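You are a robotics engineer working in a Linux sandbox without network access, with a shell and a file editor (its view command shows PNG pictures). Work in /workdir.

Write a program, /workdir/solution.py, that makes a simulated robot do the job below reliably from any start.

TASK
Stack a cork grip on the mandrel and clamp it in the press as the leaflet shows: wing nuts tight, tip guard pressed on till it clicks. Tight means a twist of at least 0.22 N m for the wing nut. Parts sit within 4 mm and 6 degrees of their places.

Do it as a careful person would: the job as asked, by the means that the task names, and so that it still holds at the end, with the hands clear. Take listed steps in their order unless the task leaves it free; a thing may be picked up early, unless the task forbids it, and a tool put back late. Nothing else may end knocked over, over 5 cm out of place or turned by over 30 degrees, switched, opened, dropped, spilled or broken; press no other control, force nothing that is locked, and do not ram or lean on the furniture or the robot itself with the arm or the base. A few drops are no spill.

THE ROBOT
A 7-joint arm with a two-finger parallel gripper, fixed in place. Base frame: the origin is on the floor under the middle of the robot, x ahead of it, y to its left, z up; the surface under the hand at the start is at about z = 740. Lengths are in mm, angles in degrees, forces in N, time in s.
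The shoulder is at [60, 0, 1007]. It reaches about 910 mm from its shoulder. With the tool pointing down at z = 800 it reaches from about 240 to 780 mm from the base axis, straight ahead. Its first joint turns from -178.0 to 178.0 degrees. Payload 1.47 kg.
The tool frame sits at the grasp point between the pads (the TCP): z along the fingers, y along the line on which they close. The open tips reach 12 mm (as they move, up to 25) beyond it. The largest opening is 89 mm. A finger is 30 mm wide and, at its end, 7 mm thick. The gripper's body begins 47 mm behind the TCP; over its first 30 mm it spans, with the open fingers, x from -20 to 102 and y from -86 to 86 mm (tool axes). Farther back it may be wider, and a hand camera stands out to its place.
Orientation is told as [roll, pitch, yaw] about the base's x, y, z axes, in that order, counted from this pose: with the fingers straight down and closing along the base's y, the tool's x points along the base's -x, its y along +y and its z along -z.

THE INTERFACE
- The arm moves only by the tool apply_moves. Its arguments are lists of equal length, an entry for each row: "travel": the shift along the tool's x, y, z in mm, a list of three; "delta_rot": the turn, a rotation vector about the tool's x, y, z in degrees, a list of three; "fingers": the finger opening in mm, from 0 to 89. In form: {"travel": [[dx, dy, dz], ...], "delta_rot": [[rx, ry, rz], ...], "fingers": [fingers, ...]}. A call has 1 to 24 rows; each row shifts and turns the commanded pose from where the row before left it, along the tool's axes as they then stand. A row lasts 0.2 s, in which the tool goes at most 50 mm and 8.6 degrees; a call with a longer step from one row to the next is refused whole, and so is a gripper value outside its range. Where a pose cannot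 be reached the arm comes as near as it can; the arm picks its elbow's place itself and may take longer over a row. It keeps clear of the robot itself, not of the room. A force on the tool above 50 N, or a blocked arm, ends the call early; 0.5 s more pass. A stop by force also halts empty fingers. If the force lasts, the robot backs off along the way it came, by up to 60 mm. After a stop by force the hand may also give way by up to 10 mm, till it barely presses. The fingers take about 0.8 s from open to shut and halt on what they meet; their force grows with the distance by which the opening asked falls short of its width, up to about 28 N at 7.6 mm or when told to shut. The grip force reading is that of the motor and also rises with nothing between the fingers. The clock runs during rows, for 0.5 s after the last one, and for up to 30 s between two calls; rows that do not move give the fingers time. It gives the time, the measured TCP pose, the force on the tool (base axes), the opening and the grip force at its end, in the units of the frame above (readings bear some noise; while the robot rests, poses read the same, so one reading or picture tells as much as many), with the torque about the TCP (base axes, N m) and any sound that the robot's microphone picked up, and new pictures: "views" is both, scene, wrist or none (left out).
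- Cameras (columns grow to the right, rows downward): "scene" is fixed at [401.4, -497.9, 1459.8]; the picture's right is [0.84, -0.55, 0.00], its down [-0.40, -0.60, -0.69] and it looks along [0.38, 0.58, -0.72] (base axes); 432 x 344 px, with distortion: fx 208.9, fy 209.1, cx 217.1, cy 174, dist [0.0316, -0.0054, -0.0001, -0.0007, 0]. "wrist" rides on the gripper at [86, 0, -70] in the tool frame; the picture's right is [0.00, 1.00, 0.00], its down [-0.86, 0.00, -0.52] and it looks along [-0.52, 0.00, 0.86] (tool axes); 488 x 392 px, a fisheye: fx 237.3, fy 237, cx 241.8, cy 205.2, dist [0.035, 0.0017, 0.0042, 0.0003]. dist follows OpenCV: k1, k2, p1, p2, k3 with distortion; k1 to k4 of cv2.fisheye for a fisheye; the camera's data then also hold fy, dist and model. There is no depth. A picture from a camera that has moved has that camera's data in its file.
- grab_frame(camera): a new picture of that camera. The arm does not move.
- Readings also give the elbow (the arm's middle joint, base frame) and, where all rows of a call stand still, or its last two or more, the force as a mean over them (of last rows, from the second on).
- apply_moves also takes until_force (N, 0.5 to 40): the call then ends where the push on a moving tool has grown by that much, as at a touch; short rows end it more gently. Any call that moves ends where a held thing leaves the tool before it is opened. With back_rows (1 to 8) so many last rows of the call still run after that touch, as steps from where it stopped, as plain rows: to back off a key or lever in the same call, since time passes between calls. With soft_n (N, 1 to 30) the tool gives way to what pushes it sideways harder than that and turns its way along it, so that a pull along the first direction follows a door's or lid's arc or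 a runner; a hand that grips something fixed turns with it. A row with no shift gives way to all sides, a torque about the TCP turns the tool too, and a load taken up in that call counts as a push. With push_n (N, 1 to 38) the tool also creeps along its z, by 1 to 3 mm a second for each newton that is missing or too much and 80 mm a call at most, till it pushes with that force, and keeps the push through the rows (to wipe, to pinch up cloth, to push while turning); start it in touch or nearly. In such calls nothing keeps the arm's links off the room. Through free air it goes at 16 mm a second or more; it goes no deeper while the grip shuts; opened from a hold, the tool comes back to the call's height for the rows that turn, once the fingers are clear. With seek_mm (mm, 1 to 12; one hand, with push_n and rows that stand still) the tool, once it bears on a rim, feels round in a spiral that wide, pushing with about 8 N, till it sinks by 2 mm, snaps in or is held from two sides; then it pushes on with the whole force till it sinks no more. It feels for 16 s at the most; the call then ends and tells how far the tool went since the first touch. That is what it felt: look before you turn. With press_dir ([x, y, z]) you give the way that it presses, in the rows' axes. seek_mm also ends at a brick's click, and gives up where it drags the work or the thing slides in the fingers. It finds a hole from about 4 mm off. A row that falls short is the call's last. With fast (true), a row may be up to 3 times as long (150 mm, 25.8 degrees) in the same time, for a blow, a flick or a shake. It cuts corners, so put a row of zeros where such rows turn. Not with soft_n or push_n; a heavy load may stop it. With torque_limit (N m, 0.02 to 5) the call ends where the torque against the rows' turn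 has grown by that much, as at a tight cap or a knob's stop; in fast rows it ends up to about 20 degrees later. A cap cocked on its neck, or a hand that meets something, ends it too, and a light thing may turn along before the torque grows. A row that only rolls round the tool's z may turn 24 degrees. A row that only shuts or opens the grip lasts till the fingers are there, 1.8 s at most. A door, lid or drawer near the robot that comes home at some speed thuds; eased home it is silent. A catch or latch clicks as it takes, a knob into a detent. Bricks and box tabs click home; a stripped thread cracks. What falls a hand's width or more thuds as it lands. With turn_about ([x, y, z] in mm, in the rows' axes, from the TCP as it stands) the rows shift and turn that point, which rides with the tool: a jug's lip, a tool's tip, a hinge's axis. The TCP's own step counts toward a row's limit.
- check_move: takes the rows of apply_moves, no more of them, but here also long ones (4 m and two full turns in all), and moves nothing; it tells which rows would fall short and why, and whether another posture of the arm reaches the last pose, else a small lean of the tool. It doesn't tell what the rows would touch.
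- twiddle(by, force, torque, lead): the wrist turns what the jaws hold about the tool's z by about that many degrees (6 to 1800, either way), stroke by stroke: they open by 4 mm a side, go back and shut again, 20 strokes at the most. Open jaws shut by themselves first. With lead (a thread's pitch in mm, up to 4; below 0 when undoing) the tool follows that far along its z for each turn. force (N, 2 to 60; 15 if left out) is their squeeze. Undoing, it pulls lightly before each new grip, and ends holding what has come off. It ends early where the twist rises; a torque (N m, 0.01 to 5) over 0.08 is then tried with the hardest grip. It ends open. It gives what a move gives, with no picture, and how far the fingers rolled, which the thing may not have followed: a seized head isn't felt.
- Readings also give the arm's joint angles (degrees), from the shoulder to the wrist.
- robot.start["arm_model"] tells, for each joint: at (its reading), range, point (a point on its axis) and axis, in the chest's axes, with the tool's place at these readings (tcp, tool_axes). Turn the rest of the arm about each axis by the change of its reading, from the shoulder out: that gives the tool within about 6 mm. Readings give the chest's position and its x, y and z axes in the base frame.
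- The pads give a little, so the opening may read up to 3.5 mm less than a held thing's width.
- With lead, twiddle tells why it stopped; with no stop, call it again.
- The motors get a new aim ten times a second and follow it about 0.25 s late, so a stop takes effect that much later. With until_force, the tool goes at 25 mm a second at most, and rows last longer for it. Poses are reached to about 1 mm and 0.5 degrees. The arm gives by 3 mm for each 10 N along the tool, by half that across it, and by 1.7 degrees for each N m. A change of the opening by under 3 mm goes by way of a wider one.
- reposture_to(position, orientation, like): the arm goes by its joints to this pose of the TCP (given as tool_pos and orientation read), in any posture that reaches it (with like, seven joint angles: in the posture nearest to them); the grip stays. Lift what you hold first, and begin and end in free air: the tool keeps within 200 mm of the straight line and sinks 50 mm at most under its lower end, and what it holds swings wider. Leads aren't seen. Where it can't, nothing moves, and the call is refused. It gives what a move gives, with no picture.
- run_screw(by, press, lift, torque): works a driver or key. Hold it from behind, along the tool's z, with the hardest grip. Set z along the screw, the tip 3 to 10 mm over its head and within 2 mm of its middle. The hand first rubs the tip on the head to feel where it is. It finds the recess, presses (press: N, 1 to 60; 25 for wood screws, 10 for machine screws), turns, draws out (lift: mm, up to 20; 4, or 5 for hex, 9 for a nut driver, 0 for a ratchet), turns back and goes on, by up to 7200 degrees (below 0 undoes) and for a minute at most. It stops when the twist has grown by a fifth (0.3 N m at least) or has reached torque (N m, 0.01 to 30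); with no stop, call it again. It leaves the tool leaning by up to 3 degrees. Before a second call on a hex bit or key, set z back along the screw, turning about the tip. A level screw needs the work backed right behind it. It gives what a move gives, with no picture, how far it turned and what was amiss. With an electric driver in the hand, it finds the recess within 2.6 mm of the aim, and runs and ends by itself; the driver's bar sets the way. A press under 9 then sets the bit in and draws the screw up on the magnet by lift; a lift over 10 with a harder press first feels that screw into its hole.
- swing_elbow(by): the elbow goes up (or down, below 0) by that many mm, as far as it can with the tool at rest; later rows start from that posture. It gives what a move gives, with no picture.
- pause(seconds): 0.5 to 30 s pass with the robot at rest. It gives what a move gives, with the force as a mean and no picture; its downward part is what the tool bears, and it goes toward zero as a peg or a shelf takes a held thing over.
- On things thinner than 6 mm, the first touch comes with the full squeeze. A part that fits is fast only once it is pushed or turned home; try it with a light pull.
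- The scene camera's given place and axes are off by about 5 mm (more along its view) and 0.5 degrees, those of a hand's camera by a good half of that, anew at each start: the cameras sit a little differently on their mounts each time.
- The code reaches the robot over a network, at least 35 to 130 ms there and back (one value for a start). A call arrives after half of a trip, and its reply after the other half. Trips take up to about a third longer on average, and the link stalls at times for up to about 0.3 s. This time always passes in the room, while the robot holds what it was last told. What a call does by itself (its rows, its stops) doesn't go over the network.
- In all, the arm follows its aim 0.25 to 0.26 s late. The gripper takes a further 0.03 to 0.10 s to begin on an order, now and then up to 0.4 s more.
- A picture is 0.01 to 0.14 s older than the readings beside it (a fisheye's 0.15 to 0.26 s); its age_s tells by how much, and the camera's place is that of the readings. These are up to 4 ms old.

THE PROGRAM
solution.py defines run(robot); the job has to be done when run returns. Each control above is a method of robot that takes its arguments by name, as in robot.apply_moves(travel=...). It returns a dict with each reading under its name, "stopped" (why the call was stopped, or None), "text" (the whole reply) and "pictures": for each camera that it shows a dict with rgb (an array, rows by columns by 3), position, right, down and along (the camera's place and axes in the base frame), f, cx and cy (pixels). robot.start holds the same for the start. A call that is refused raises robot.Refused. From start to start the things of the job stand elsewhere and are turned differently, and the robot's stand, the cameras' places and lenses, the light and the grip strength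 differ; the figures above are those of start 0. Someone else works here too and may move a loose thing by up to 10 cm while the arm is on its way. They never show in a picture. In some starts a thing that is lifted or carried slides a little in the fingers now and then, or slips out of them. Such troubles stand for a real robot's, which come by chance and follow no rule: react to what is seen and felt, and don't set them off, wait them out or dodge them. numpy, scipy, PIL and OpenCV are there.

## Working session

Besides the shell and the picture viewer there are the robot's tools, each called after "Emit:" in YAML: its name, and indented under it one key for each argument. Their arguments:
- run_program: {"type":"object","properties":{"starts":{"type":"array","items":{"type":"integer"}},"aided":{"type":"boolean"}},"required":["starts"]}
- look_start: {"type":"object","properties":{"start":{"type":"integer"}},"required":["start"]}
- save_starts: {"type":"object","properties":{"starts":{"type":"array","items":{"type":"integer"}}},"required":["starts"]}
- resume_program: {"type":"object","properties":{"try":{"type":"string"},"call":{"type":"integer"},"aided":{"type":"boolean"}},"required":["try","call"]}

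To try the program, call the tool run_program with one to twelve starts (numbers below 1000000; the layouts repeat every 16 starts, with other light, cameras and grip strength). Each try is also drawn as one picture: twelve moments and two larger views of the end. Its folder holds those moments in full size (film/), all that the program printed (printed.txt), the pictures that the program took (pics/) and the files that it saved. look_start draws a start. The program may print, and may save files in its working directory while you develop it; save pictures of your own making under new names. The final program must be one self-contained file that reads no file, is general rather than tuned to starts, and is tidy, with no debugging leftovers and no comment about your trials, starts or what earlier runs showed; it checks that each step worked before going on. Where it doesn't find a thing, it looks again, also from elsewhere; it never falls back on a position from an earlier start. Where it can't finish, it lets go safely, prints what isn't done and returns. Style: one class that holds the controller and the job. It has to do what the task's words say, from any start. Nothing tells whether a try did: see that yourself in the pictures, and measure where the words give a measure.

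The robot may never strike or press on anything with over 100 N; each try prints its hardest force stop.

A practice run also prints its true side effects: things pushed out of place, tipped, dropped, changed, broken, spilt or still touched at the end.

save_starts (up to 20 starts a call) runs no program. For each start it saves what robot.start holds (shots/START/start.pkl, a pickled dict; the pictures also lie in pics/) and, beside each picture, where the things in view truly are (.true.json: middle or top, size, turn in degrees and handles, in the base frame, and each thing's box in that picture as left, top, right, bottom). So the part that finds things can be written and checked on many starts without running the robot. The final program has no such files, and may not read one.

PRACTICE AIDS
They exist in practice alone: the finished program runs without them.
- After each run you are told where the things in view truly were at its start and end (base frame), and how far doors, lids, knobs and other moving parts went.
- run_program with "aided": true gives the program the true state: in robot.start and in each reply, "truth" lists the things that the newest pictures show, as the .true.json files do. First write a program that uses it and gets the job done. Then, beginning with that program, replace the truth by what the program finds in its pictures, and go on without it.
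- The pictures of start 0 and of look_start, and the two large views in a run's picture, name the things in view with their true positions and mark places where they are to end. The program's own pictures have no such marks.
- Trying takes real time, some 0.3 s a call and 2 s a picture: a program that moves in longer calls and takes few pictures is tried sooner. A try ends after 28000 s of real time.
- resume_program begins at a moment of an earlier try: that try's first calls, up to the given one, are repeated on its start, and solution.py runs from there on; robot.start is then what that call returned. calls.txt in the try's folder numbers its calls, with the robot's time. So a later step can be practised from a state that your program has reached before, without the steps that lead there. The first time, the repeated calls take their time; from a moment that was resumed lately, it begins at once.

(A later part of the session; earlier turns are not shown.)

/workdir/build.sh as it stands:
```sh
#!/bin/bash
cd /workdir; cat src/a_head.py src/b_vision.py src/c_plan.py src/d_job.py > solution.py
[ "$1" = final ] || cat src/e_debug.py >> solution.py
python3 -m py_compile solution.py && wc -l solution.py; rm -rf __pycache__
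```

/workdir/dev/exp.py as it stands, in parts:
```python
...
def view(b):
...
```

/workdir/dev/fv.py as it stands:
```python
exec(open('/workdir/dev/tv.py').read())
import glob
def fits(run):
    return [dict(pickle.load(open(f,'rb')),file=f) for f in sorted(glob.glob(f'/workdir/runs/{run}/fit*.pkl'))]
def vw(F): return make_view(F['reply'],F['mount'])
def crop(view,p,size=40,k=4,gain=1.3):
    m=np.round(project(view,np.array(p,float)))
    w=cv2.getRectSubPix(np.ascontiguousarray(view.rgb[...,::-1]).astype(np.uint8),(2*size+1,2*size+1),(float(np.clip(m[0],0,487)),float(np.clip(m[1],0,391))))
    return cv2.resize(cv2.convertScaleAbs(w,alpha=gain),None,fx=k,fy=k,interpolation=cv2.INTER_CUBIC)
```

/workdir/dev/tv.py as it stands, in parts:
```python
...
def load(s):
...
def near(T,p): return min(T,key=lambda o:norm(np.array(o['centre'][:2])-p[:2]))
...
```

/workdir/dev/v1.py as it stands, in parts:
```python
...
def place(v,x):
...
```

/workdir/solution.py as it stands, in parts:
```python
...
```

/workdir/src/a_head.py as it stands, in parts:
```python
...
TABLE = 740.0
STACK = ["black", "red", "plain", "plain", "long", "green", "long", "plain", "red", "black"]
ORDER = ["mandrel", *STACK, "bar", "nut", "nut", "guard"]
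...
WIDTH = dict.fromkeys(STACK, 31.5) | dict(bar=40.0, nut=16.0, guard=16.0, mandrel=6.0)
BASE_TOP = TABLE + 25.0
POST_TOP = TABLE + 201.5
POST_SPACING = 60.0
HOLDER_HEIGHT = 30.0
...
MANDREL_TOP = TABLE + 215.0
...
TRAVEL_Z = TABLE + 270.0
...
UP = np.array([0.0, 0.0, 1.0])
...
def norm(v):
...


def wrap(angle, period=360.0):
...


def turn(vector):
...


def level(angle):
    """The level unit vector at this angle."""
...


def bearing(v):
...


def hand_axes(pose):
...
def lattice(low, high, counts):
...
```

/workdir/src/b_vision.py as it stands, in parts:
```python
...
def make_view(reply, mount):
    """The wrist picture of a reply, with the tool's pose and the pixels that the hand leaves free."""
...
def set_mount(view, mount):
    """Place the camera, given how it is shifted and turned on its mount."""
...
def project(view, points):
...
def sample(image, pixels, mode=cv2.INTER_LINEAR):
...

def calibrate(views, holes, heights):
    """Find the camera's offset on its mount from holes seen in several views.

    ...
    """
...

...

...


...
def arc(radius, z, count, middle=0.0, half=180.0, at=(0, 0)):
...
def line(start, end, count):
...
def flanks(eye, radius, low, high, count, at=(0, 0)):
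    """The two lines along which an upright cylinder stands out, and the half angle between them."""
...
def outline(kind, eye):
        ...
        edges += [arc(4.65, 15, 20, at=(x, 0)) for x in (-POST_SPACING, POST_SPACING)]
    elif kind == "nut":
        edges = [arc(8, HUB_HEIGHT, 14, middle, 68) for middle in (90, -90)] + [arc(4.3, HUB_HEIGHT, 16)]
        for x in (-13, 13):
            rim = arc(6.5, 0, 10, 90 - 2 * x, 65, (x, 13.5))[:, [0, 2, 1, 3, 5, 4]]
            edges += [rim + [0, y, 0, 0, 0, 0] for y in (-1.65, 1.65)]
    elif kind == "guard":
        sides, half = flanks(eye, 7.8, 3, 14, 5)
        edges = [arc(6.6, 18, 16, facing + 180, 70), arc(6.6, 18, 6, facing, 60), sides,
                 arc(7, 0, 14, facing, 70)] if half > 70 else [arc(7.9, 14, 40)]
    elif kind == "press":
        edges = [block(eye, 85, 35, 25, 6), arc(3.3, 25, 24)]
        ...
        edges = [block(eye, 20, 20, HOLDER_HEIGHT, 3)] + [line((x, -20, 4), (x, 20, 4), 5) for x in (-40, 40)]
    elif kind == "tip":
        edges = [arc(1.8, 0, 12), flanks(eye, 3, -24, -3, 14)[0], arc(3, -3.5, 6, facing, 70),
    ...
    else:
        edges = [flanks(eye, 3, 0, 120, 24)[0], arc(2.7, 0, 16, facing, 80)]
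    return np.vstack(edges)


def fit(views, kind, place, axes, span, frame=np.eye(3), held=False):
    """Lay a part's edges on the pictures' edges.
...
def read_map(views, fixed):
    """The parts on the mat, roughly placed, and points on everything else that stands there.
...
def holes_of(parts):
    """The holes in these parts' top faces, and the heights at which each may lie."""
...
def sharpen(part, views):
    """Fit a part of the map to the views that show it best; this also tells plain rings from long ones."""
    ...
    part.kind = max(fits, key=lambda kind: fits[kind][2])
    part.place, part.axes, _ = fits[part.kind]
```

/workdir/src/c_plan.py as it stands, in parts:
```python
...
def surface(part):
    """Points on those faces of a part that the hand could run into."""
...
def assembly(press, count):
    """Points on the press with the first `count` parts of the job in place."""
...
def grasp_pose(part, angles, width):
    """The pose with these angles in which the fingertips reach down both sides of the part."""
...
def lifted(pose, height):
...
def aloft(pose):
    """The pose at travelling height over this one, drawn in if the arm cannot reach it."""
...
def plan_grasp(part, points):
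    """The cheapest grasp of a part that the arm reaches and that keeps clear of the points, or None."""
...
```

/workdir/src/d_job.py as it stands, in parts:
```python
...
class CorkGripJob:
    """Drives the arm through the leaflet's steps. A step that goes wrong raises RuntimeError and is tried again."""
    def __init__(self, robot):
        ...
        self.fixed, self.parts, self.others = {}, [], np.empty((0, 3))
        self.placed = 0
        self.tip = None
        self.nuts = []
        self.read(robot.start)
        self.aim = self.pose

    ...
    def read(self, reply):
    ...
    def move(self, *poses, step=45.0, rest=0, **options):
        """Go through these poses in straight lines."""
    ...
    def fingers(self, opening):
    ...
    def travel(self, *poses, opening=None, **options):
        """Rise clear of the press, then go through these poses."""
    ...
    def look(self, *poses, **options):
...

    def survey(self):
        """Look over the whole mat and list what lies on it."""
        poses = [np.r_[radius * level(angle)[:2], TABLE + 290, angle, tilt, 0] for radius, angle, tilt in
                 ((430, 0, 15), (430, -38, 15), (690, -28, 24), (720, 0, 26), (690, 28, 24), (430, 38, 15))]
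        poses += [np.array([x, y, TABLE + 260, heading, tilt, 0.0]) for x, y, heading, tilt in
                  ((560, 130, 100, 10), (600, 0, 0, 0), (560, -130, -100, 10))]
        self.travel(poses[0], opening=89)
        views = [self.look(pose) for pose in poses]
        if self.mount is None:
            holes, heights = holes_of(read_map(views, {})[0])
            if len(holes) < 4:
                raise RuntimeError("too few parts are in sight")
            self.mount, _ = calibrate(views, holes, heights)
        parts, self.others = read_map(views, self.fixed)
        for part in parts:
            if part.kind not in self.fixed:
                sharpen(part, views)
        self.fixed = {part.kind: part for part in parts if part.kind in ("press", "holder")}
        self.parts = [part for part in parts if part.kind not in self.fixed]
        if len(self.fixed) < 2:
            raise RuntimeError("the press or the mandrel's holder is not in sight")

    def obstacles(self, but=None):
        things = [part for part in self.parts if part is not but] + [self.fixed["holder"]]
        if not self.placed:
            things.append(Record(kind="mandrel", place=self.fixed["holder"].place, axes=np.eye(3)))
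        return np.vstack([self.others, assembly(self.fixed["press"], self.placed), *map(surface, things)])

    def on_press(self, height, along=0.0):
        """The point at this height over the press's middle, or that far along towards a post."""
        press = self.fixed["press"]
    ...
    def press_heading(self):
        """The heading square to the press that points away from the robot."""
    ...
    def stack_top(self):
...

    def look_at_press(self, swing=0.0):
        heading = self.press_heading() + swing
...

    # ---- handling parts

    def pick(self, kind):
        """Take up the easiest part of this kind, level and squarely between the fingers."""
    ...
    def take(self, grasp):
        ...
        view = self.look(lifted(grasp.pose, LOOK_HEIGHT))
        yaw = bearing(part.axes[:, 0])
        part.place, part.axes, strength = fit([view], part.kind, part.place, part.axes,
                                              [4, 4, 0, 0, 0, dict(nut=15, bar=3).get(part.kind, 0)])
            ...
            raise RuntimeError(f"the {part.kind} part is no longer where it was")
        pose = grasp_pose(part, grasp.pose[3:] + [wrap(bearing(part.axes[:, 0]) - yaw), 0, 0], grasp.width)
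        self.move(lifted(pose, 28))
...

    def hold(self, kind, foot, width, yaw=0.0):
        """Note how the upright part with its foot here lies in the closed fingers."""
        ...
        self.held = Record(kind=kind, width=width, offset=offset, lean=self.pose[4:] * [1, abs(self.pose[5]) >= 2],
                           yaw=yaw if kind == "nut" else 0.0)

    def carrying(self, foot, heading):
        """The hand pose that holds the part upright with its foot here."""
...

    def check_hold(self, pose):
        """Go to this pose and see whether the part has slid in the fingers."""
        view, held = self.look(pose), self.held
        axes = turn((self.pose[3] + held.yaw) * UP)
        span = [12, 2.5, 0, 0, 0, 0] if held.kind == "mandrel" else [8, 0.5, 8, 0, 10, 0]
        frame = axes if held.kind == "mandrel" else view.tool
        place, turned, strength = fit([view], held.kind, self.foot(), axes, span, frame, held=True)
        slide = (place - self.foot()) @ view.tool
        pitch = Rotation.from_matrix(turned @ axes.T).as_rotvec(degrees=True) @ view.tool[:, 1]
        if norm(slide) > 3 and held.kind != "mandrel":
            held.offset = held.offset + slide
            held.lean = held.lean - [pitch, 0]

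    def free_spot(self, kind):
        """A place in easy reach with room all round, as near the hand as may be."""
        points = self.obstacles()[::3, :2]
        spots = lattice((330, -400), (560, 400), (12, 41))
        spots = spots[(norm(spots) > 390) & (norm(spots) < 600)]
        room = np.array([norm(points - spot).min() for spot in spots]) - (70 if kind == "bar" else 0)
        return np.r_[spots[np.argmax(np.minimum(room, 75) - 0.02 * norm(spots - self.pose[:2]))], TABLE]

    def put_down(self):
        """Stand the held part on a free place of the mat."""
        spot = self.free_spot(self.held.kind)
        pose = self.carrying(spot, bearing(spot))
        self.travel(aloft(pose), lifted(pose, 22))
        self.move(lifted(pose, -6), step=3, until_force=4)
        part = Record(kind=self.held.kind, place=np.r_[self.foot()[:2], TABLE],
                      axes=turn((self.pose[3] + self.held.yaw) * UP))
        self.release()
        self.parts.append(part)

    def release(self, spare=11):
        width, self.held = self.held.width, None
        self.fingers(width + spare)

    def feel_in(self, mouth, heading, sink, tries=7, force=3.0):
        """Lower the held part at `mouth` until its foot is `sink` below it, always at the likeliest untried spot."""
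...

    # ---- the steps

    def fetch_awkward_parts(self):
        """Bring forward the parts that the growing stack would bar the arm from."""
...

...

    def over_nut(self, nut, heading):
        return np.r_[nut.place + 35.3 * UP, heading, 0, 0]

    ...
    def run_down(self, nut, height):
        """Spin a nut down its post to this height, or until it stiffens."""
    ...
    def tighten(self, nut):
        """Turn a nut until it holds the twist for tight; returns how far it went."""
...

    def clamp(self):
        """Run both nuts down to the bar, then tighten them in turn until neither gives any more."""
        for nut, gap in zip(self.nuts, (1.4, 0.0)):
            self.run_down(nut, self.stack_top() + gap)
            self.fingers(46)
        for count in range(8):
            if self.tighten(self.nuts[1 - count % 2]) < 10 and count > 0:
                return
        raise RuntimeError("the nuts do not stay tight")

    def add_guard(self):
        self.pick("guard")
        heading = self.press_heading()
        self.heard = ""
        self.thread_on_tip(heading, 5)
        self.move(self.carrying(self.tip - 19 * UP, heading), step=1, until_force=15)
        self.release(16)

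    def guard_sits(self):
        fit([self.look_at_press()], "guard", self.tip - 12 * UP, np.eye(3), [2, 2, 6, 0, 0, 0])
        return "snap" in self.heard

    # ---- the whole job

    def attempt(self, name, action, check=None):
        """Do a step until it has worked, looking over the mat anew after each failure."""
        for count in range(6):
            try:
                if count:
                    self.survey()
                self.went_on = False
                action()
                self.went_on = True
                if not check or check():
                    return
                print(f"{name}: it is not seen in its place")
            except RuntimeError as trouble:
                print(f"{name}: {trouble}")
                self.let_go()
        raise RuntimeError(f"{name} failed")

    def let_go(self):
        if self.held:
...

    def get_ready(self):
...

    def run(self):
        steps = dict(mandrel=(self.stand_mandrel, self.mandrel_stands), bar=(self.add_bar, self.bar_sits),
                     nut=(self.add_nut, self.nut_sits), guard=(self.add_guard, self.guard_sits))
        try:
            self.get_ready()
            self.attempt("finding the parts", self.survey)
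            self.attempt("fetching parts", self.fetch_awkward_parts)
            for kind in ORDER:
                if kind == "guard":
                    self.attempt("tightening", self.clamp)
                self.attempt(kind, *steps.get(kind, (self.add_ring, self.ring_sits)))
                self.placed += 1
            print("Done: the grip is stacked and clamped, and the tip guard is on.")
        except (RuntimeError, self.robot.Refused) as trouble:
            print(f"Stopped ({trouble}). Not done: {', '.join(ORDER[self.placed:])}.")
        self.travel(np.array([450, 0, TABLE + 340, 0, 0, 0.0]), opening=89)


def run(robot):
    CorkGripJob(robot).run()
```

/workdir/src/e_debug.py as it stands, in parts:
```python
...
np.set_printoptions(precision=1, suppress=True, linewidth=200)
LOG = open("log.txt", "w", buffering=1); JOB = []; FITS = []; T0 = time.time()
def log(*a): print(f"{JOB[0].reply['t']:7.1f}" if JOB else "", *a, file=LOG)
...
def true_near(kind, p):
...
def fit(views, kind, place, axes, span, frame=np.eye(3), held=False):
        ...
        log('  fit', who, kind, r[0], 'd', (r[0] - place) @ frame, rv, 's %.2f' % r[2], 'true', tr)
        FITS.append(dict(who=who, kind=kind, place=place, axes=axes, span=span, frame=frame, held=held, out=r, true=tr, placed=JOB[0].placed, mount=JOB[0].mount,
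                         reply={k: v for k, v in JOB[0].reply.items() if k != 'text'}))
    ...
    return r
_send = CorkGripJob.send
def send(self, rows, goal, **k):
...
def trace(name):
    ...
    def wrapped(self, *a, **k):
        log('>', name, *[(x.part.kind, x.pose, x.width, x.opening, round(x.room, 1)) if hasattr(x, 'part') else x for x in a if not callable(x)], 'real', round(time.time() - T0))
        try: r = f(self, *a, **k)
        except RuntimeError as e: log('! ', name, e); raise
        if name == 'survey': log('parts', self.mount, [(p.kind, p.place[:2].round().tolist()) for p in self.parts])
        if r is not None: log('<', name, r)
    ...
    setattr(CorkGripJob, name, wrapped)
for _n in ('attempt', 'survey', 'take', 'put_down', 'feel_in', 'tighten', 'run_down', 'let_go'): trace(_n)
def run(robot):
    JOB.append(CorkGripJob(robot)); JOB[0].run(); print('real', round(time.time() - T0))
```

View /tmp/a.png

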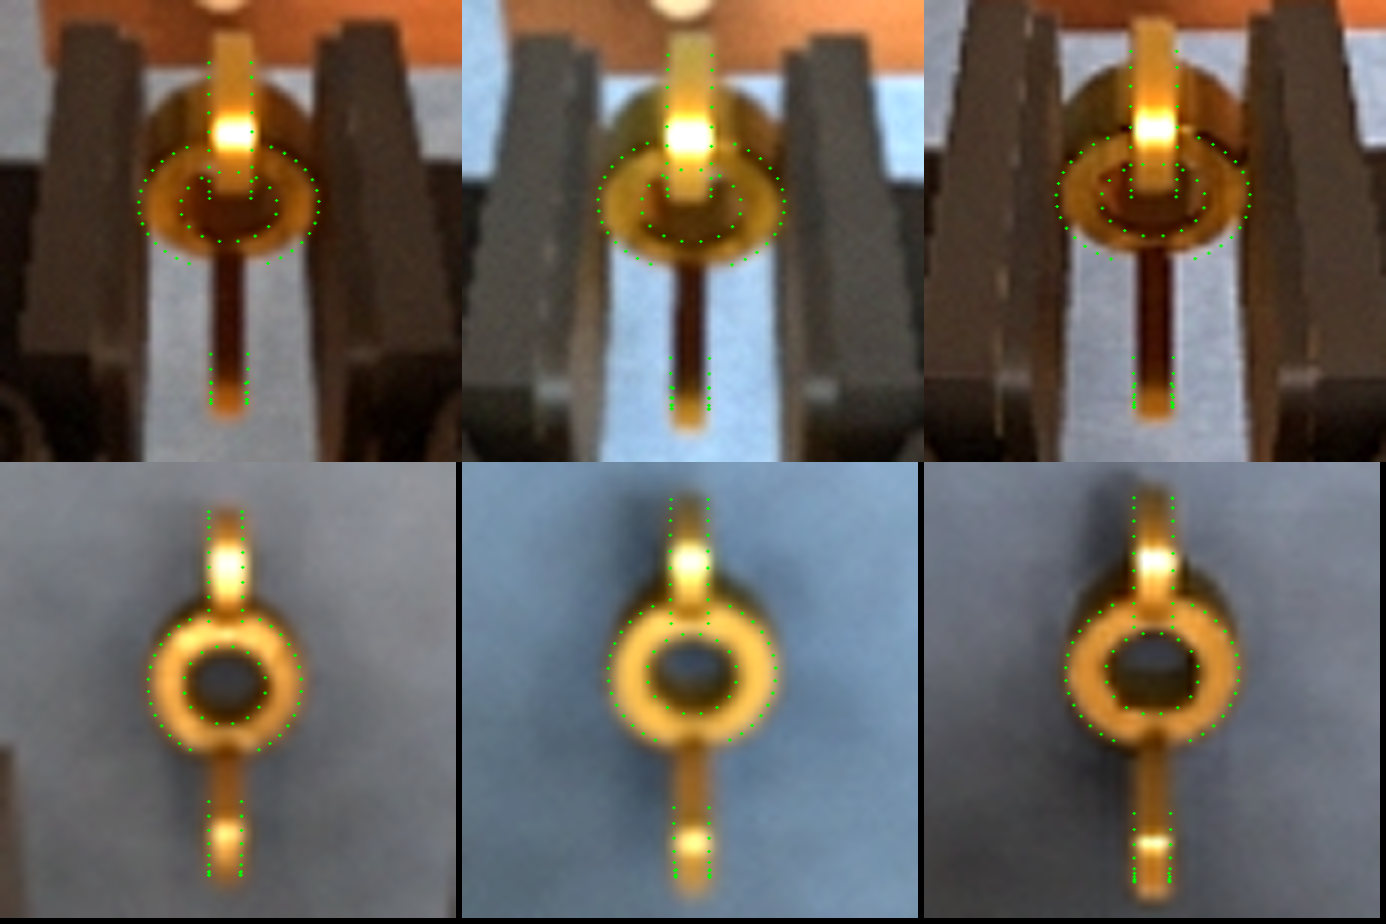

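```bash
cd /workdir; python3 - <<'EOF'
s=open('src/b_vision.py').read()
old=s[s.index('    elif kind == "nut":'):s.index('    elif kind == "guard":')]
new='''    elif kind == "nut":
        edges = [arc(7.6, HUB_HEIGHT, 14, middle, 68) for middle in (90, -90)] + [arc(4.3, HUB_HEIGHT, 16)]
        if np.hypot(*eye[:2]) > 0.5 * eye[2]:
            edges += [arc(8, 0, 6, facing + side, 20) for side in (-42, 42)]
        for x in (-13, 13):
            rim = arc(6.5, 0, 8, 90 - 2 * x, 65, (x, 13.5))[:, [0, 2, 1, 3, 5, 4]]
            edges += [rim + [0, y, 0, 0, 0, 0] for y in (-1.6, 1.6)]
            end = 6.5 * level(bearing(eye[::2] - [x, 13.5]) - np.sign(x) * 87)[[0, 2, 1]] + [x, 0, 13.5]
            edges.append(line(end - [0, 1.2, 0], end + [0, 1.2, 0], 8))
'''
open('src/b_vision.py','w').write(s.replace(old,new))
EOF
cat > /tmp/t.py <<'EOF'
exec(open('/workdir/dev/fv.py').read())
for r in ('026_start0','026_start8','026_start12'):
  for F in fits(r):
    if F['kind']!='nut': continue
    v=vw(F)
    if F['who']=='check_hold':
      o=[]
      for sp in ([4,1.2,0,0,0,0],[0,1.2,9,0,0,0],[9,1.2,9,0,0,0]):
        p,a,s=fit([v],'nut',F['place'],F['axes'],sp,v.tool,held=True); o+=[(p-F['place'])@v.tool,round(s,2)]
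      print(r,*o)
    if F['who']=='take':
      p,a,s=fit([v],'nut',F['place']+[3,-4,0],F['axes'],[12,12,0,0,0,20]); print('   take',(p-F['out'][0])@v.tool,wrap(bearing(a[:,0])-F['true'][2],180).round(1),round(s,2),p[:2]-F['true'][0][:2])
M=pickle.load(open('data/maps.pkl','rb'))
E=[]
for s in range(0,16):
  L,T=load(s); views=[make_view(r,M[s][0]) for r in L]
  for p in M[s][1]:
    if p['kind']=='nut':
      q=Record(**p); q.place=q.place+[2,-2,0]; sharpen(q,views); o=near(T,q.place); E.append([*(q.place[:2]-o['centre'][:2]),wrap(bearing(q.axes[:,0])-o['yaw'],180)])
E=np.array(E); print(E.std(0),abs(E).max(0))
EOF
python3 /tmp/t.py
```

```text
   take [-0.01  0.07 -0.  ] 0.4 0.92 [-0.28 -0.02]
026_start0 [-0.51  0.49 -0.  ] 0.78 [ 0.    0.48 -0.46] 0.77 [ 7.34  0.5  -6.26] 0.82
   take [-0.21  0.04 -0.07] -0.1 0.9 [ 0.5  -0.06]
026_start0 [-0.89  0.34  0.  ] 0.83 [ 0.    0.3  -0.89] 0.83 [-9.47  0.59 10.14] 0.84
   take [-0.38  0.24 -0.18] 0.2 0.9 [ 0.12 -0.65]
   take [-0.77 -0.03  0.  ] 0.5 0.86 [-0.4  -0.48]
026_start8 [ 1.2   0.79 -0.  ] 0.78 [-0.    0.81  1.37] 0.77 [ 5.36  0.82 -5.31] 0.8
   take [-0.39  0.02  0.  ] -0.7 0.88 [ 0.5  -0.32]
026_start8 [ 0.58  0.66 -0.  ] 0.78 [0.   0.67 0.68] 0.78 [ 6.26  0.81 -5.96] 0.81
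   take [-0.29  0.02 -0.  ] 0.5 0.99 [ 0.17 -0.03]
026_start12 [-1.04  0.15 -0.  ] 0.78 [-0.   -0.1  -0.23] 0.78 [-8.01  0.01  8.63] 0.87
   take [-0.36  0.06 -0.  ] -0.1 0.93 [ 0.39 -0.13]
026_start12 [-0.38 -0.06 -0.  ] 0.79 [ 0.   -0.02  1.4 ] 0.82 [-7.23 -0.05  7.94] 0.88
[0.41 0.46 0.53] [1.11 1.02 1.13]
```

```bash
cd /workdir; cat > /tmp/t2.py <<'EOF'
exec(open('/workdir/dev/fv.py').read())
def bright(view,point,radius,reach):
    spots=lattice((-reach,-reach,0),(reach,reach,0),(41,41,1))+point
    ring=level(np.arange(0,360,30))
    b=view.log[...,2]
    inner=sample(b,project(view,spots[:,None]+0.45*radius*ring),cv2.INTER_CUBIC).mean(1)
    outer=sample(b,project(view,spots[:,None]+1.5*radius*ring),cv2.INTER_CUBIC)
    sc=inner-np.sort(outer,1)[:,6:].mean(1)
    k=sc.argmax(); far=norm(spots-spots[k])>2.5
    return spots[k],sc[k],sc[far].max()
for r in ('026_start0','026_start1','026_start8','026_start12'):
  print(r); L=fits(r); o=[];o2=[]
  for F in L:
    v=vw(F)
    if F['kind']=='tip':
      p,s,s2=bright(v,F['place'],1.8,7); o.append('%s %.2f/%.2f'%((p-F['out'][0])[:2].round(1),s,s2))
    if F['who']=='ring_sits' and F['kind']!='tip':
      p,a,s=fit([v],F['kind'],F['place'],F['axes'],[0.6,1.2,26,0,0,0])
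      o2.append('%s %.1f %.2f'%(F['kind'],p[2]-F['place'][2],s))
  print(' | '.join(o)); print(' | '.join(o2))
EOF
python3 /tmp/t2.py
```

```text
026_start0
[0.3 0.2] 0.53/0.10 | [ 0.4 -0. ] 0.46/0.09 | [0. 0.] 0.56/0.07 | [ 0.1 -0.2] 0.46/0.15 | [-0.2 -0.2] 0.50/0.03 | [0.1 0.2] 0.47/0.02 | [-0.   0.1] 0.50/0.02 | [ 0.  -0.3] 0.51/0.03 | [-0.2  0. ] 0.53/0.02 | [-6.1 -0.1] 0.52/0.02 | [-0.2  0.3] 0.61/0.04
black -3.0 0.75 | red -3.4 0.81 | plain -2.2 0.61 | plain 0.9 0.52 | long 3.1 0.55 | green -4.6 0.69 | long 1.0 0.61 | plain 1.2 0.60 | red 2.7 0.82 | black -0.6 0.63
026_start1
[-0.1  0.3] 0.47/0.02 | [ 0.  -0.3] 0.40/0.01 | [ 0.1 -0. ] 0.37/0.03 | [ 0.2 -0.2] 0.42/0.04 | [ 0.1 -0.1] 0.38/0.04 | [ 0.  -0.2] 0.41/0.04 | [0.1 0.1] 0.42/0.03 | [ 0.1 -0.1] 0.43/0.04 | [ 0.1 -0. ] 0.40/0.02 | [-6.1 -0.1] 0.44/0.03
black 1.8 0.76 | red -1.0 0.80 | plain -2.0 0.65 | plain -1.0 0.59 | long 1.1 0.56 | green -1.1 0.70 | long 2.0 0.64 | plain 1.6 0.60 | red 0.3 0.85
026_start8
[ 0.1 -0. ] 0.48/0.07 | [-0.1 -0.2] 0.38/0.06 | [-0. -0.] 0.43/0.04 | [0. 0.] 0.39/0.04 | [ 0.1 -0.1] 0.40/0.02 | [-0.1  0.2] 0.40/0.06 | [-0.3  0.1] 0.39/0.06 | [ 0.1 -0. ] 0.39/0.05 | [-0.3  0. ] 0.39/0.03 | [-0.4  0.1] 0.41/0.02 | [-0.1 -0.1] 0.41/0.03
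black -2.7 0.71 | red -2.1 0.75 | plain -4.2 0.55 | plain 0.1 0.47 | long 3.8 0.50 | green -0.6 0.66 | long 2.9 0.57 | plain 4.4 0.57 | red 0.9 0.77 | black -3.4 0.58
026_start12
[0.6 0.2] 0.51/0.13 | [0.2 0.1] 0.41/0.09 | [0.5 0.2] 0.36/0.13 | [ 0.3 -0. ] 0.44/0.16 | [0.4 0. ] 0.33/0.21 | [0.3 0. ] 0.47/0.13 | [ 0.4 -0.1] 0.36/0.23 | [0.2 0.2] 0.38/0.19 | [-0.1  0.2] 0.49/0.02 | [-0.1  0.1] 0.42/0.03 | [-0.1 -0.1] 0.45/0.03
black 1.7 0.80 | red -0.6 0.81 | plain -3.4 0.67 | plain 0.1 0.58 | long 3.2 0.59 | green -2.8 0.73 | long 1.1 0.68 | plain 1.4 0.64 | red 1.2 0.87 | black -0.3 0.67
```

```bash
cd /workdir; grep -H -i -E "thud|snap|click" runs/026_start*/log.txt | awk '{$1=$1};1' | sed 's/\[[^]]*\]//g' | cut -c1-150 | head -30; grep -h " parts " runs/026_start0/log.txt runs/026_start1/log.txt | cut -c1-400 | sed -n '2,4p;10,11p'; awk '$1>=330 && $1<=364' runs/026_start12/log.txt | awk '{$1=$1};1' | sed 's/err \[[^]]*\]//' | cut -c1-150 | tail -14; grep -B3 "953\.[13]\] stopped" runs/026_start12/log.txt | awk '{$1=$1};1' | sed 's/err \[[^]]*\]//' | cut -c1-150
```

```text
runs/026_start0/log.txt: 87.7 release 1  err  F  Tz 0.0 gap 42.5 thud
runs/026_start0/log.txt: 126.5 release 1  err  F  Tz -0.02 gap 42.2 thud
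runs/026_start0/log.txt: 148.3 release 1  err  F  Tz 0.01 gap 42.7 thud
runs/026_start0/log.txt: 171.0 release 1  err  F  Tz 0.01 gap 41.9 thud
runs/026_start0/log.txt: 635.2 look_at_press 6  err  F  Tz -0.02 gap 45.9 thud
runs/026_start1/log.txt: 89.8 release 1  err  F  Tz 0.01 gap 42.0 thud
runs/026_start1/log.txt: 115.8 release 1  err  F  Tz -0.01 gap 42.4 thud
runs/026_start1/log.txt: 136.9 release 1  err  F  Tz 0.01 gap 42.6 thud
runs/026_start12/log.txt: 88.4 release 1  err  F  Tz 0.0 gap 42.2 thud
runs/026_start12/log.txt: 139.7 release 1  err  F  Tz -0.02 gap 42.9 thud
runs/026_start12/log.txt: 164.3 release 1  err  F  Tz -0.02 gap 42.0 thud
runs/026_start12/log.txt: 187.1 release 1  err  F  Tz -0.05 gap 42.8 thud
runs/026_start12/log.txt: 388.1 release 1  err  F  Tz 0.01 gap 46.1 thud
runs/026_start12/log.txt: 412.1 release 1  err  F  Tz -0.01 gap 45.9 thud
runs/026_start8/log.txt: 112.0 release 1  err  F  Tz 0.01 gap 42.3 thud
runs/026_start8/log.txt: 198.8 release 1  err  F  Tz 0.03 gap 42.1 thud
runs/026_start8/log.txt: 224.1 release 1  err  F  Tz 0.0 gap 42.4 thud
runs/026_start8/log.txt: 253.4 release 1  err  F  Tz -0.03 gap 41.9 thud
runs/026_start8/log.txt: 592.3 grip_wings 8  err  F  Tz -0.01 gap 45.8 thud
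   28.3 parts [ 1.6 -1.3 -7.6  0.1 -0.1 -0.2] [('bar', [521.0, -184.0]), ('red', [418.0, -93.0]), ('long', [689.0, 83.0]), ('plain', [497.0, 28.0]), ('long', [444.0, -3.0]), ('plain', [606.0, 233.0]), ('red', [643.0, -373.0]), ('green', [721.0, -28.0]), ('black', [676.0, 349.0]), ('black', [664.0, 267.0]), ('plain', [766.0, 159.0]), ('nut', [730.0, -288.0]), ('guard', [306.0, -231.0]), ('nut', [50
   28.3 > attempt fetching parts real 52
  409.1 parts [ 1.6 -1.3 -7.6  0.1 -0.1 -0.2] [('bar', [521.0, -183.0]), ('black', [480.0, 22.0]), ('nut', [730.0, -289.0]), ('guard', [306.0, -232.0]), ('nut', [507.0, 161.0])]
  867.6 parts [ 1.6 -1.3 -7.6  0.1 -0.1 -0.2] [('guard', [306.0, -232.0]), ('nut', [688.0, 12.0])]
    3.9 > attempt finding the parts real 3
349.5 > feel_in [649.8 -19.6 955. ] -89.80738347927866 5 real 573
350.3 feel_in 1 [649.4 -21.4 988.4 -89.8 -0.2 -0.1]  F [0.1, -0.7, -0.3] Tz 0.03 gap 39.9 foot [649.4 -20.5 963. ]
353.1 feel_in 11 [650.1 -19.2 972.9 -89.8 -0.2 -0.2]  F [-0.5, -0.6, -0.1] Tz -0.01 gap 39.9 foot [650. -18.3 947.5]
353.1 < feel_in True
353.1 > feel_in [650. -19.7 941.5] -89.80738347927866 6 real 589
353.9 feel_in 1 [650.6 -20.6 974.1 -89.8 -0.2 -0.2]  F [-0.6, -0.4, -0.3] Tz -0.01 gap 39.9 foot [650.5 -19.7 948.7]
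356.7 feel_in 11 [650.3 -20.1 957.7 -89.8 -0. 0.4]  F [-0.1, 0.2, 0.5] Tz 0.0 gap 39.9 foot [650.5 -19.3 932.3]
356.7 < feel_in True
359.0 add_bar 7 [650.4 -20.5 942.2 -89.8 -0. 0.4]  F [-0.9, 0.1, 0.8] Tz -0.01 gap 39.9 foot [650.6 -19.7 916.8] stopped in row 7: the force on the to
360.0 release 1 [650. -20.3 942. -89.8 -0. 0.4]  F [-0.2, -0.5, -0.8] Tz -0.04 gap 50.3
363.8 look_at_press 16 [ 630.7 -19.9 1018.7 0.1 -0.1 0.2]  F [0.5, -0.6, -0.1] Tz -0.01 gap 50.3
363.8 fit bar_sits bar [649.4 -19.7 914.5] d [-0.7 0. -2.9] [0. 0. 0.2] s 0.76 true ([650.0, -20.0, 924.0], [916.0, 931.0], 90.0, 0)
363.8 > attempt nut real 625
363.8 > take ('nut', array([740.5, 78.1, 766.6, 29.3, 0. , 0. ]), 16, 30, np.float64(1.1)) real 625
299.0 fit check_hold black [647.6 -19.5 975.1] d [-2.6 -0.1 1.5] [-0. -2.2 0. ] s 0.85 true ([649.0, -20.0, 983.0], [977.0, 990.0], -135.0, 0)
299.0 > feel_in [650.1 -19.5 955. ] 0.1926165207213444 8 real 452
300.6 feel_in 1 [648.3 -21.6 990. 0.1 8.6 0.2]  F [0.5, 0.3, 0.5] Tz 0.04 gap 30.8 foot [650.5 -21.4 961.7]
302.8 feel_in 12 [650.1 -20.4 981.6 0.1 8.6 0.2]  F [-0.3, -0.6, 1.4] Tz 0.03 gap 30.8 foot [652.3 -20.2 953.3] stopped in row 8: the force on the too
303.8 feel_in 2 [648.6 -19.3 985.6 0.1 8.1 -0. ]  F [0.0, 0.0, -0.7] Tz 0.01 gap 30.8 foot [650.6 -19.2 957.2]
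305.7 feel_in 9 [649.2 -19.1 981.5 0.1 8.1 -0.1]  F [0.3, -0.1, 0.8] Tz 0.01 gap 30.8 foot [651.2 -19.1 953.1] stopped in row 6: the force on the tool
```

```bash
cd /workdir; cp -r src src_026; python3 - <<'EOF'
s=open('src/b_vision.py').read()
# tip detector replaces the tip outline
old=s[s.index('    elif kind == "tip":'):s.index('    else:\n        edges = [flanks(eye, 3, 0, 120')]
s=s.replace(old,'')
s=s.replace('''def calibrate(views''','''def find_tip(view, point):
    """The bright end face of the mandrel at this point's height and near it, or None."""
    spots, around = point + lattice((-7, -7, 0), (7, 7, 0), (57, 57, 1)), level(np.arange(0, 360, 30))
    face, rim = (sample(view.log[..., 2], project(view, spots[:, None] + radius * around), cv2.INTER_CUBIC)
                 for radius in (0.8, 2.7))
    contrast = face.mean(1) - np.sort(rim, 1)[:, 6:].mean(1)
    if contrast.max() < 0.15:
        return None
    weight = (contrast - 0.7 * contrast.max()).clip(0) * (norm(spots - spots[contrast.argmax()]) < 2)
    return weight @ spots / weight.sum()


def calibrate(views''')
s=s.replace('''    part.place, part.axes, _ = fits[part.kind]''','''    part.place, part.axes, part.strength = fits[part.kind]''')
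open('src/b_vision.py','w').write(s)

s=open('src/d_job.py').read()
def swap(a,b,new):
    global s
    i=s.index(a); j=s.index(b,i); s=s[:i]+new+s[j:]
s=s.replace('''        self.placed = 0
        self.tip = None
        self.nuts = []
''','''        self.surveys = 0
        self.placed = 0
        self.nuts = []
''')
swap('    def survey(self)','    def obstacles','''    def survey(self):
        """Look over the whole mat, each time from other places, and list what lies on it."""
        swing = (0, 9, -9)[self.surveys % 3]
        self.surveys += 1
        poses = [np.r_[radius * level(angle + swing)[:2], TABLE + 290, angle + swing, tilt, 0] for radius, angle, tilt in
                 ((430, 0, 15), (430, -38, 15), (690, -28, 24), (720, 0, 26), (690, 28, 24), (430, 38, 15))]
        poses += [np.array([x, y + 3 * swing, TABLE + 260, heading, tilt, 0.0]) for x, y, heading, tilt in
                  ((560, 130, 100, 10), (600, 0, 0, 0), (560, -130, -100, 10))]
        self.travel(poses[0], opening=89)
        views = [self.look(pose) for pose in poses]
        if self.mount is None:
            holes, heights = holes_of(read_map(views, {})[0])
            if len(holes) < 4:
                raise RuntimeError("too few parts are in sight")
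            self.mount, _ = calibrate(views, holes, heights)
        parts, self.others = read_map(views, self.fixed)
        for part in parts:
            if part.kind not in self.fixed:
                sharpen(part, views)
        parts = [part for part in parts if part.strength > 0.42]
        self.fixed = {part.kind: part for part in parts if part.kind in ("press", "holder")}
        self.parts = [part for part in parts if part.kind not in self.fixed]
        if len(self.fixed) < 2:
            raise RuntimeError("the press or the mandrel's holder is not in sight")

    def missing(self, kind):
        """Whether fewer parts of this kind lie on the mat than are still needed."""
        return sum(part.kind == kind for part in self.parts) < ORDER[self.placed:].count(kind)

''')
swap('    def look_at_press','    # ---- handling','''    def looks_at(self, point):
        """Slanting views of a point on the press, from one side after another."""
        for swing in (0, 35):
            heading = self.press_heading() + swing
            pose = aloft(np.r_[point[:2] + 25 * level(heading)[:2], TRAVEL_Z + 10, heading, 0, 0])
            yield self.look(*([aloft(self.aim)] if self.aim[2] < TRAVEL_Z - 25 else []), pose)

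    def tip_pose(self, heading):
        """A pose from which the camera sees the mandrel's tip past whatever the hand holds."""
        if not self.held:
            return np.r_[self.on_press(MANDREL_TOP + 65) - 20 * level(heading), heading, 0, 0]
        back = 20 + 0.4 * abs(self.held.lean[0])
        return self.carrying(self.on_press(MANDREL_TOP + 38) - back * level(heading), heading)

''')
swap('        yaw = bearing(part.axes[:, 0])\n        part.place','        pose = grasp_pose(part, grasp.pose[3:]','''        seen, yaw = part.place, bearing(part.axes[:, 0])
        part.place, part.axes, strength = fit([view], part.kind, part.place, part.axes,
                                              [11, 11, 0, 0, 0, dict(nut=15, bar=3).get(part.kind, 0)])
        if strength < 0.55 or norm(part.place - seen) > 6:
            raise RuntimeError(f"the {part.kind} part is no longer where it was")
''')
s=s.replace('''                           yaw=yaw if kind == "nut" else 0.0)''','''                           yaw=yaw if kind == "nut" else 0.0, height_known=kind == "mandrel")''')
swap('    def check_hold','    def free_spot','''    def check_hold(self, pose):
        """Go to this pose, see whether the part has slid in the fingers, and return the view.

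        One picture cannot tell a slide along the fingers from one across them, so the first is
        assumed until a touch has told the part's height.
        """
        view, held = self.look(pose), self.held
        axes, frame = turn((self.pose[3] + held.yaw) * UP), turn(self.pose[3] * UP)

        def slide(span, along):
            place = fit([view], held.kind, self.foot(), axes, [*span, 0, 0, 0], along, held=True)[0]
            return (place - self.foot()) @ view.tool

        doubt = dict(nut=2.5, mandrel=2.0).get(held.kind, 1.2)
        shift = slide([10, 1.5, 0], frame) if held.height_known else slide([0, 1.5, 10], view.tool)
        if norm(shift[::2]) < doubt:
            shift = slide([1.5, 1.5, 0], frame) if held.kind in STACK else np.zeros(3)
        held.offset = held.offset + shift * [1, held.kind == "mandrel", 1]
        if held.kind in STACK:
            # The fingers centre a ring, so if it shows to one side, it is the camera that sits off.
            self.mount[1] -= 0.6 * np.clip(shift[1], -1, 1)
            set_mount(view, self.mount)
        return view

''')
swap('    def put_down','    def release','''    def put_down(self):
        """Stand the held part on a free place of the mat, or the mandrel in its holder."""
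        if self.held.kind == "mandrel":
            self.move_mandrel(self.on_press(TABLE), self.fixed["holder"].place + HOLDER_HEIGHT * UP)
            return
        spot = self.free_spot(self.held.kind)
        pose = self.carrying(spot, bearing(spot))
        self.travel(aloft(pose), lifted(pose, 22))
        self.move(lifted(pose, -12), step=3, until_force=4)
        part = Record(kind=self.held.kind, place=np.r_[self.foot()[:2], TABLE],
                      axes=turn((self.pose[3] + self.held.yaw) * UP))
        self.release()
        self.parts.append(part)

''')
swap('    def feel_in','    # ---- the steps','''    def touch_down(self, point, heading, depth, force=3.0, lift=0):
        """Lower the held part's foot onto this point until it meets something, by `depth` past it at most."""
        hover = self.foot()[2] + lift if lift else point[2] + 7
        self.move(*([lifted(self.aim, lift)] if lift else []), self.carrying(np.r_[point[:2], hover], heading))
        self.move(self.carrying(point - depth * UP, heading), step=1.5, until_force=force)
        return self.foot()

    def note_height(self, felt, true):
        """Correct the idea of the hold from a touch: the foot was at the true height, not at the one reckoned."""
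        self.held.offset = self.held.offset + np.clip(true - felt, -10, 10) * UP @ hand_axes(self.pose)
        self.held.height_known = True

    def feel_in(self, mouth, heading, sink, tries, force=3.0):
        """Lower the held part at `mouth` until its foot is `sink` below it, always at the likeliest untried spot."""
        spots = lattice((-5, -5), (5, 5), (41, 41))
        belief = np.exp(-norm(spots) ** 2 / 1.6) + 0.05 * np.exp(-norm(spots) ** 2 / 14)
        heights = []
        for _ in range(tries):
            chance = ndimage.gaussian_filter(belief.reshape(41, 41), 3)
            foot = self.touch_down(mouth + [*spots[chance.argmax()], 0], heading, sink + 3, force, 3.5 * bool(heights))
            if foot[2] < mouth[2] - sink:
                return True
            belief *= 1 - 0.9 * np.exp(-norm(mouth[:2] + spots - foot[:2]) ** 4)
            heights.append(foot[2])
        self.note_height(max(heights), mouth[2])
        self.move(lifted(self.aim, 14))
        return False

''')
swap('    def fetch_awkward_parts','    def over_nut','''    def find_parts(self):
        for _ in range(3):
            self.survey()
            if not any(map(self.missing, ORDER[1:])):
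                break
        self.nuts = [Record(place=self.on_press(POST_TOP, x), yaw=0.0) for x in (POST_SPACING, -POST_SPACING)]

    def fetch_awkward_parts(self):
        """Bring forward the parts that the growing stack would bar the arm from."""
        for part in list(self.parts):
            last = max(index for index, kind in enumerate(ORDER) if kind == part.kind)
            later = plan_grasp(part, np.vstack([self.others, surface(self.fixed["holder"]),
                                                assembly(self.fixed["press"], last)]))
            if not later or later.cost > 30:
                now = plan_grasp(part, self.obstacles(but=part))
                if now and (not later or later.cost > now.cost + 30):
                    self.take(now)
                    self.put_down()

    def stand_mandrel(self):
        holder = self.fixed["holder"].place
        pose = np.r_[holder[:2], MANDREL_TOP - 10, bearing(holder), 20, 0]
        pose[:3] -= 8 * hand_axes(pose)[:, 2]
        self.travel(lifted(pose, 60), opening=40)
        if self.move(pose, step=5, until_force=5):
            raise RuntimeError("the fingers met the mandrel's top")
        self.move(pose)
        if abs(self.fingers(0) - WIDTH["mandrel"]) > 2.5:
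            self.fingers(40)
            raise RuntimeError("the mandrel is not in its holder")
        self.hold("mandrel", holder + 5 * UP, WIDTH["mandrel"])
        self.move_mandrel(holder, self.on_press(BASE_TOP))

    def move_mandrel(self, start, mouth):
        """Carry the mandrel low over the mat, pass between the posts, and stand it in the hole at `mouth`."""
        heading, out, middle = self.aim[3], level(self.press_heading()), self.on_press(TABLE)
        beside = middle + 50 * out * np.sign((self.fixed["holder"].place - middle) @ out)
        self.move(lifted(self.aim, max(TABLE + 35 - self.foot()[2], 1)), step=8)
        self.move(*[self.carrying(np.r_[point[:2], TABLE + 55], heading) for point in (start, beside, mouth)], step=30)
        for tries in (4, 6, 9, 12):
            self.check_hold(self.carrying(mouth + 10 * UP + 18 * level(heading + 90), heading))
            if self.feel_in(mouth, heading, 10, tries, force=2.0):
                self.move(lifted(self.aim, -20), step=1.5, until_force=5)
                self.release(34)
                return
        raise RuntimeError("the mandrel does not go into the hole")

    def mandrel_stands(self):
        self.travel(aloft(self.aim))
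        views = (self.look(self.tip_pose(self.press_heading() + swing)) for swing in (0, 35))
        return any(find_tip(view, self.on_press(MANDREL_TOP)) is not None for view in views)

    def thread_on_tip(self, heading, sink):
        """Bring the held part over the mandrel and feel it on."""
        middle = self.on_press(MANDREL_TOP)
        self.travel(aloft(self.tip_pose(heading)))
        for tries, swing in ((3, 0), (5, 15), (8, -15), (12, 0)):
            if self.held.kind == "bar":
                # The bar hides the tip, but by now the rings hold the mandrel upright.
                self.check_hold(self.tip_pose(heading))
                tip = middle
            else:
                tip = find_tip(self.check_hold(self.tip_pose(heading + swing)), middle)
            if tip is not None and self.feel_in(tip, heading, sink, tries):
                return
        raise RuntimeError(f"the {self.held.kind} part does not go on the mandrel")

    def add_ring(self):
        self.pick(ORDER[self.placed])
        heading = self.press_heading()
        self.thread_on_tip(heading, 9)
        self.move(self.carrying(self.on_press(max(self.stack_top() + 1, MANDREL_TOP - 46)), heading), step=5, until_force=5)
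        self.release()

    def part_sits(self):
        """Whether the ring or bar whose turn it is shows on top of the stack."""
        seat = self.on_press(self.stack_top())
        for view in self.looks_at(seat):
            place, _, strength = fit([view], ORDER[self.placed], seat - 8 * UP, self.fixed["press"].axes, [0.6, 1.2, 20, 0, 0, 0])
            if strength > 0.42 and abs(place[2] - seat[2]) < 6:
                return True
        return False

    def add_bar(self):
        self.pick("bar")
        heading = self.press_heading() + 90 * (1 if self.pose[3] > self.press_heading() else -1)
        self.thread_on_tip(heading, 7)
        for twist in (0, 1.2, -1.2):
            posts = self.on_press(POST_TOP)
            if self.touch_down(posts, heading + twist, 12, force=4.0, lift=1.0)[2] < POST_TOP - 9:
                self.move(self.carrying(self.on_press(self.stack_top() - 9), heading + twist), step=3, until_force=5)
                self.release()
                return
            self.move(lifted(self.aim, 2))
        raise RuntimeError("the bar does not go over the posts")

    def next_nut(self):
        return self.nuts[self.placed - ORDER.index("nut")]

    def add_nut(self, nut=None):
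        """Set a nut on its post; it has found the thread when it sits lower than on the post's rim."""
        nut = nut or self.next_nut()
        self.pick("nut")
        heading, post = self.press_heading(), np.r_[nut.place[:2], POST_TOP]
        self.travel(aloft(self.carrying(post, heading)))
        for tries in (5, 8, 12):
            self.check_hold(self.carrying(post + 25 * UP, heading))
            rim = self.touch_down(post - 5 * level(heading), heading, 12)
            self.note_height(rim[2], POST_TOP)
            self.move(lifted(self.aim, 5))
            if abs(rim[2] - POST_TOP) < 2 and self.feel_in(post, heading, 1.15, tries):
                nut.place, nut.yaw = post - 1.8 * UP, self.pose[3] + self.held.yaw
                self.release(30 if self.held.width < 20 else 8)
                return
        raise RuntimeError("the nut does not go on its post")

    def nut_sits(self, nut=None):
        nut = nut or self.next_nut()
        for view in self.looks_at(nut.place):
            _, axes, strength = fit([view], "nut", nut.place, turn(nut.yaw * UP), [1, 1, 2, 0, 0, 75])
            if strength > 0.58:
                nut.yaw = bearing(axes[:, 0])
                return True
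        return False

''')
swap('    def clamp','    # ---- the whole job','''    def clamp(self):
        """Run both nuts down to the bar, then tighten them in turn until neither gives any more."""
        for nut, gap in zip(self.nuts, (1.4, 0.0)):
            if not self.nut_sits(nut):
                self.add_nut(nut)
            self.run_down(nut, self.stack_top() + gap)
            self.fingers(46)
        for count in range(8):
            if self.tighten(self.nuts[1 - count % 2]) < 10 and count > 0:
                return
        raise RuntimeError("the nuts do not stay tight")

    def add_guard(self):
        self.pick("guard")
        self.heard = ""
        self.thread_on_tip(self.press_heading(), 6)
        for force in (15, 22):
            self.move(lifted(self.aim, -14), step=1, until_force=force)
            if "snap" in self.heard:
                break
        self.release(16)

    def guard_sits(self):
        seat = self.on_press(MANDREL_TOP - 12)
        for view in self.looks_at(seat):
            place, _, strength = fit([view], "guard", seat, np.eye(3), [0.6, 1.2, 10, 0, 0, 0])
            if strength > 0.5 and abs(place[2] - seat[2]) < 3:
                return "snap" in self.heard
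        return False

''')
swap('    def attempt','    def let_go','''    def attempt(self, name, action, check=None):
        """Do a step until it has worked, looking over the mat anew after each failure."""
        for count in range(7):
            try:
                if count:
                    self.let_go()
                    self.survey()
                    if check and self.missing(name) and check():
                        return
                action()
                if not check or check():
                    return
                print(f"{name}: it is not seen in its place")
            except RuntimeError as trouble:
                print(f"{name}: {trouble}")
        raise RuntimeError(f"{name} failed")

''')
swap('    def run(self)','def run(robot)','''    def run(self):
        steps = dict(mandrel=(self.stand_mandrel, self.mandrel_stands), bar=(self.add_bar, self.part_sits),
                     nut=(self.add_nut, self.nut_sits), guard=(self.add_guard, self.guard_sits))
        try:
            if not self.placed:
                self.get_ready()
                self.attempt("finding the parts", self.find_parts)
                self.attempt("fetching parts", self.fetch_awkward_parts)
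            for kind in ORDER[self.placed:]:
                if kind == "guard":
                    self.attempt("tightening", self.clamp)
                self.attempt(kind, *steps.get(kind, (self.add_ring, self.part_sits)))
                self.placed += 1
            print("Done: the grip is stacked and clamped, and the tip guard is on.")
        except (RuntimeError, self.robot.Refused) as trouble:
            print(f"Stopped ({trouble}). Not done: {', '.join(ORDER[self.placed:])}.")
        self.let_go()
        self.travel(np.array([450, 0, TABLE + 340, 0, 0, 0.0]), opening=89)


''')
open('src/d_job.py','w').write(s)

s=open('src/e_debug.py').read()
s=s.replace("_send = CorkGripJob.send","""_tip = find_tip
def find_tip(view, point):
    r = _tip(view, point); log('  tip', r, 'true', true_near('tip', point))
    FITS.append(dict(who='tip', kind='tip', place=point, out=r, placed=JOB[0].placed, mount=JOB[0].mount.copy(), reply={k: v for k, v in JOB[0].reply.items() if k != 'text'}))
    pickle.dump(FITS[-1], open(f"fit{len(FITS):03d}.pkl", "wb")); return r
CALLS = [-1]
_read = CorkGripJob.read
def read(self, reply): CALLS[0] += 1; _read(self, reply)
CorkGripJob.read = read
_send = CorkGripJob.send""")
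s=s.replace("mount=JOB[0].mount,","mount=JOB[0].mount.copy(),")
s=s.replace("        try: r = f(self, *a, **k)","        if name == 'attempt': pickle.dump({k: v for k, v in self.__dict__.items() if k not in ('robot', 'reply')}, open(f'state_{self.placed}_{CALLS[0]}.pkl', 'wb'))\n        try: r = f(self, *a, **k)")
s=s.replace("[(p.kind, p.place[:2].round().tolist()) for p in self.parts]","' '.join('%s %.0f %.0f %.2f;' % (p.kind, *p.place[:2], p.strength) for p in [*self.parts, *self.fixed.values()])")
s=s.replace("'let_go'): trace","'let_go', 'part_sits', 'nut_sits', 'guard_sits'): trace")
s=s.replace("JOB.append(CorkGripJob(robot)); JOB[0].run()","JOB.append(CorkGripJob(robot))\n    if RESUME: JOB[0].__dict__.update(pickle.loads(RESUME))\n    JOB[0].run()")
s=s.replace("LOG = open","RESUME = None\nLOG = open")
open('src/e_debug.py','w').write(s)
EOF
./build.sh; grep -n "self.tip\b\|went_on\|look_at_press" solution.py; python3 -m pyflakes solution.py 2>&1 | head
```

```text
1205 solution.py
python3.13: No module named pyflakes
```

```bash
cd /workdir; sed -i 's/for twist in (0, 1.2, -1.2):/for twist in (0, 0, 1.2, -1.2, 0):/' src/d_job.py; ./build.sh
```

```text
1205 solution.py
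```

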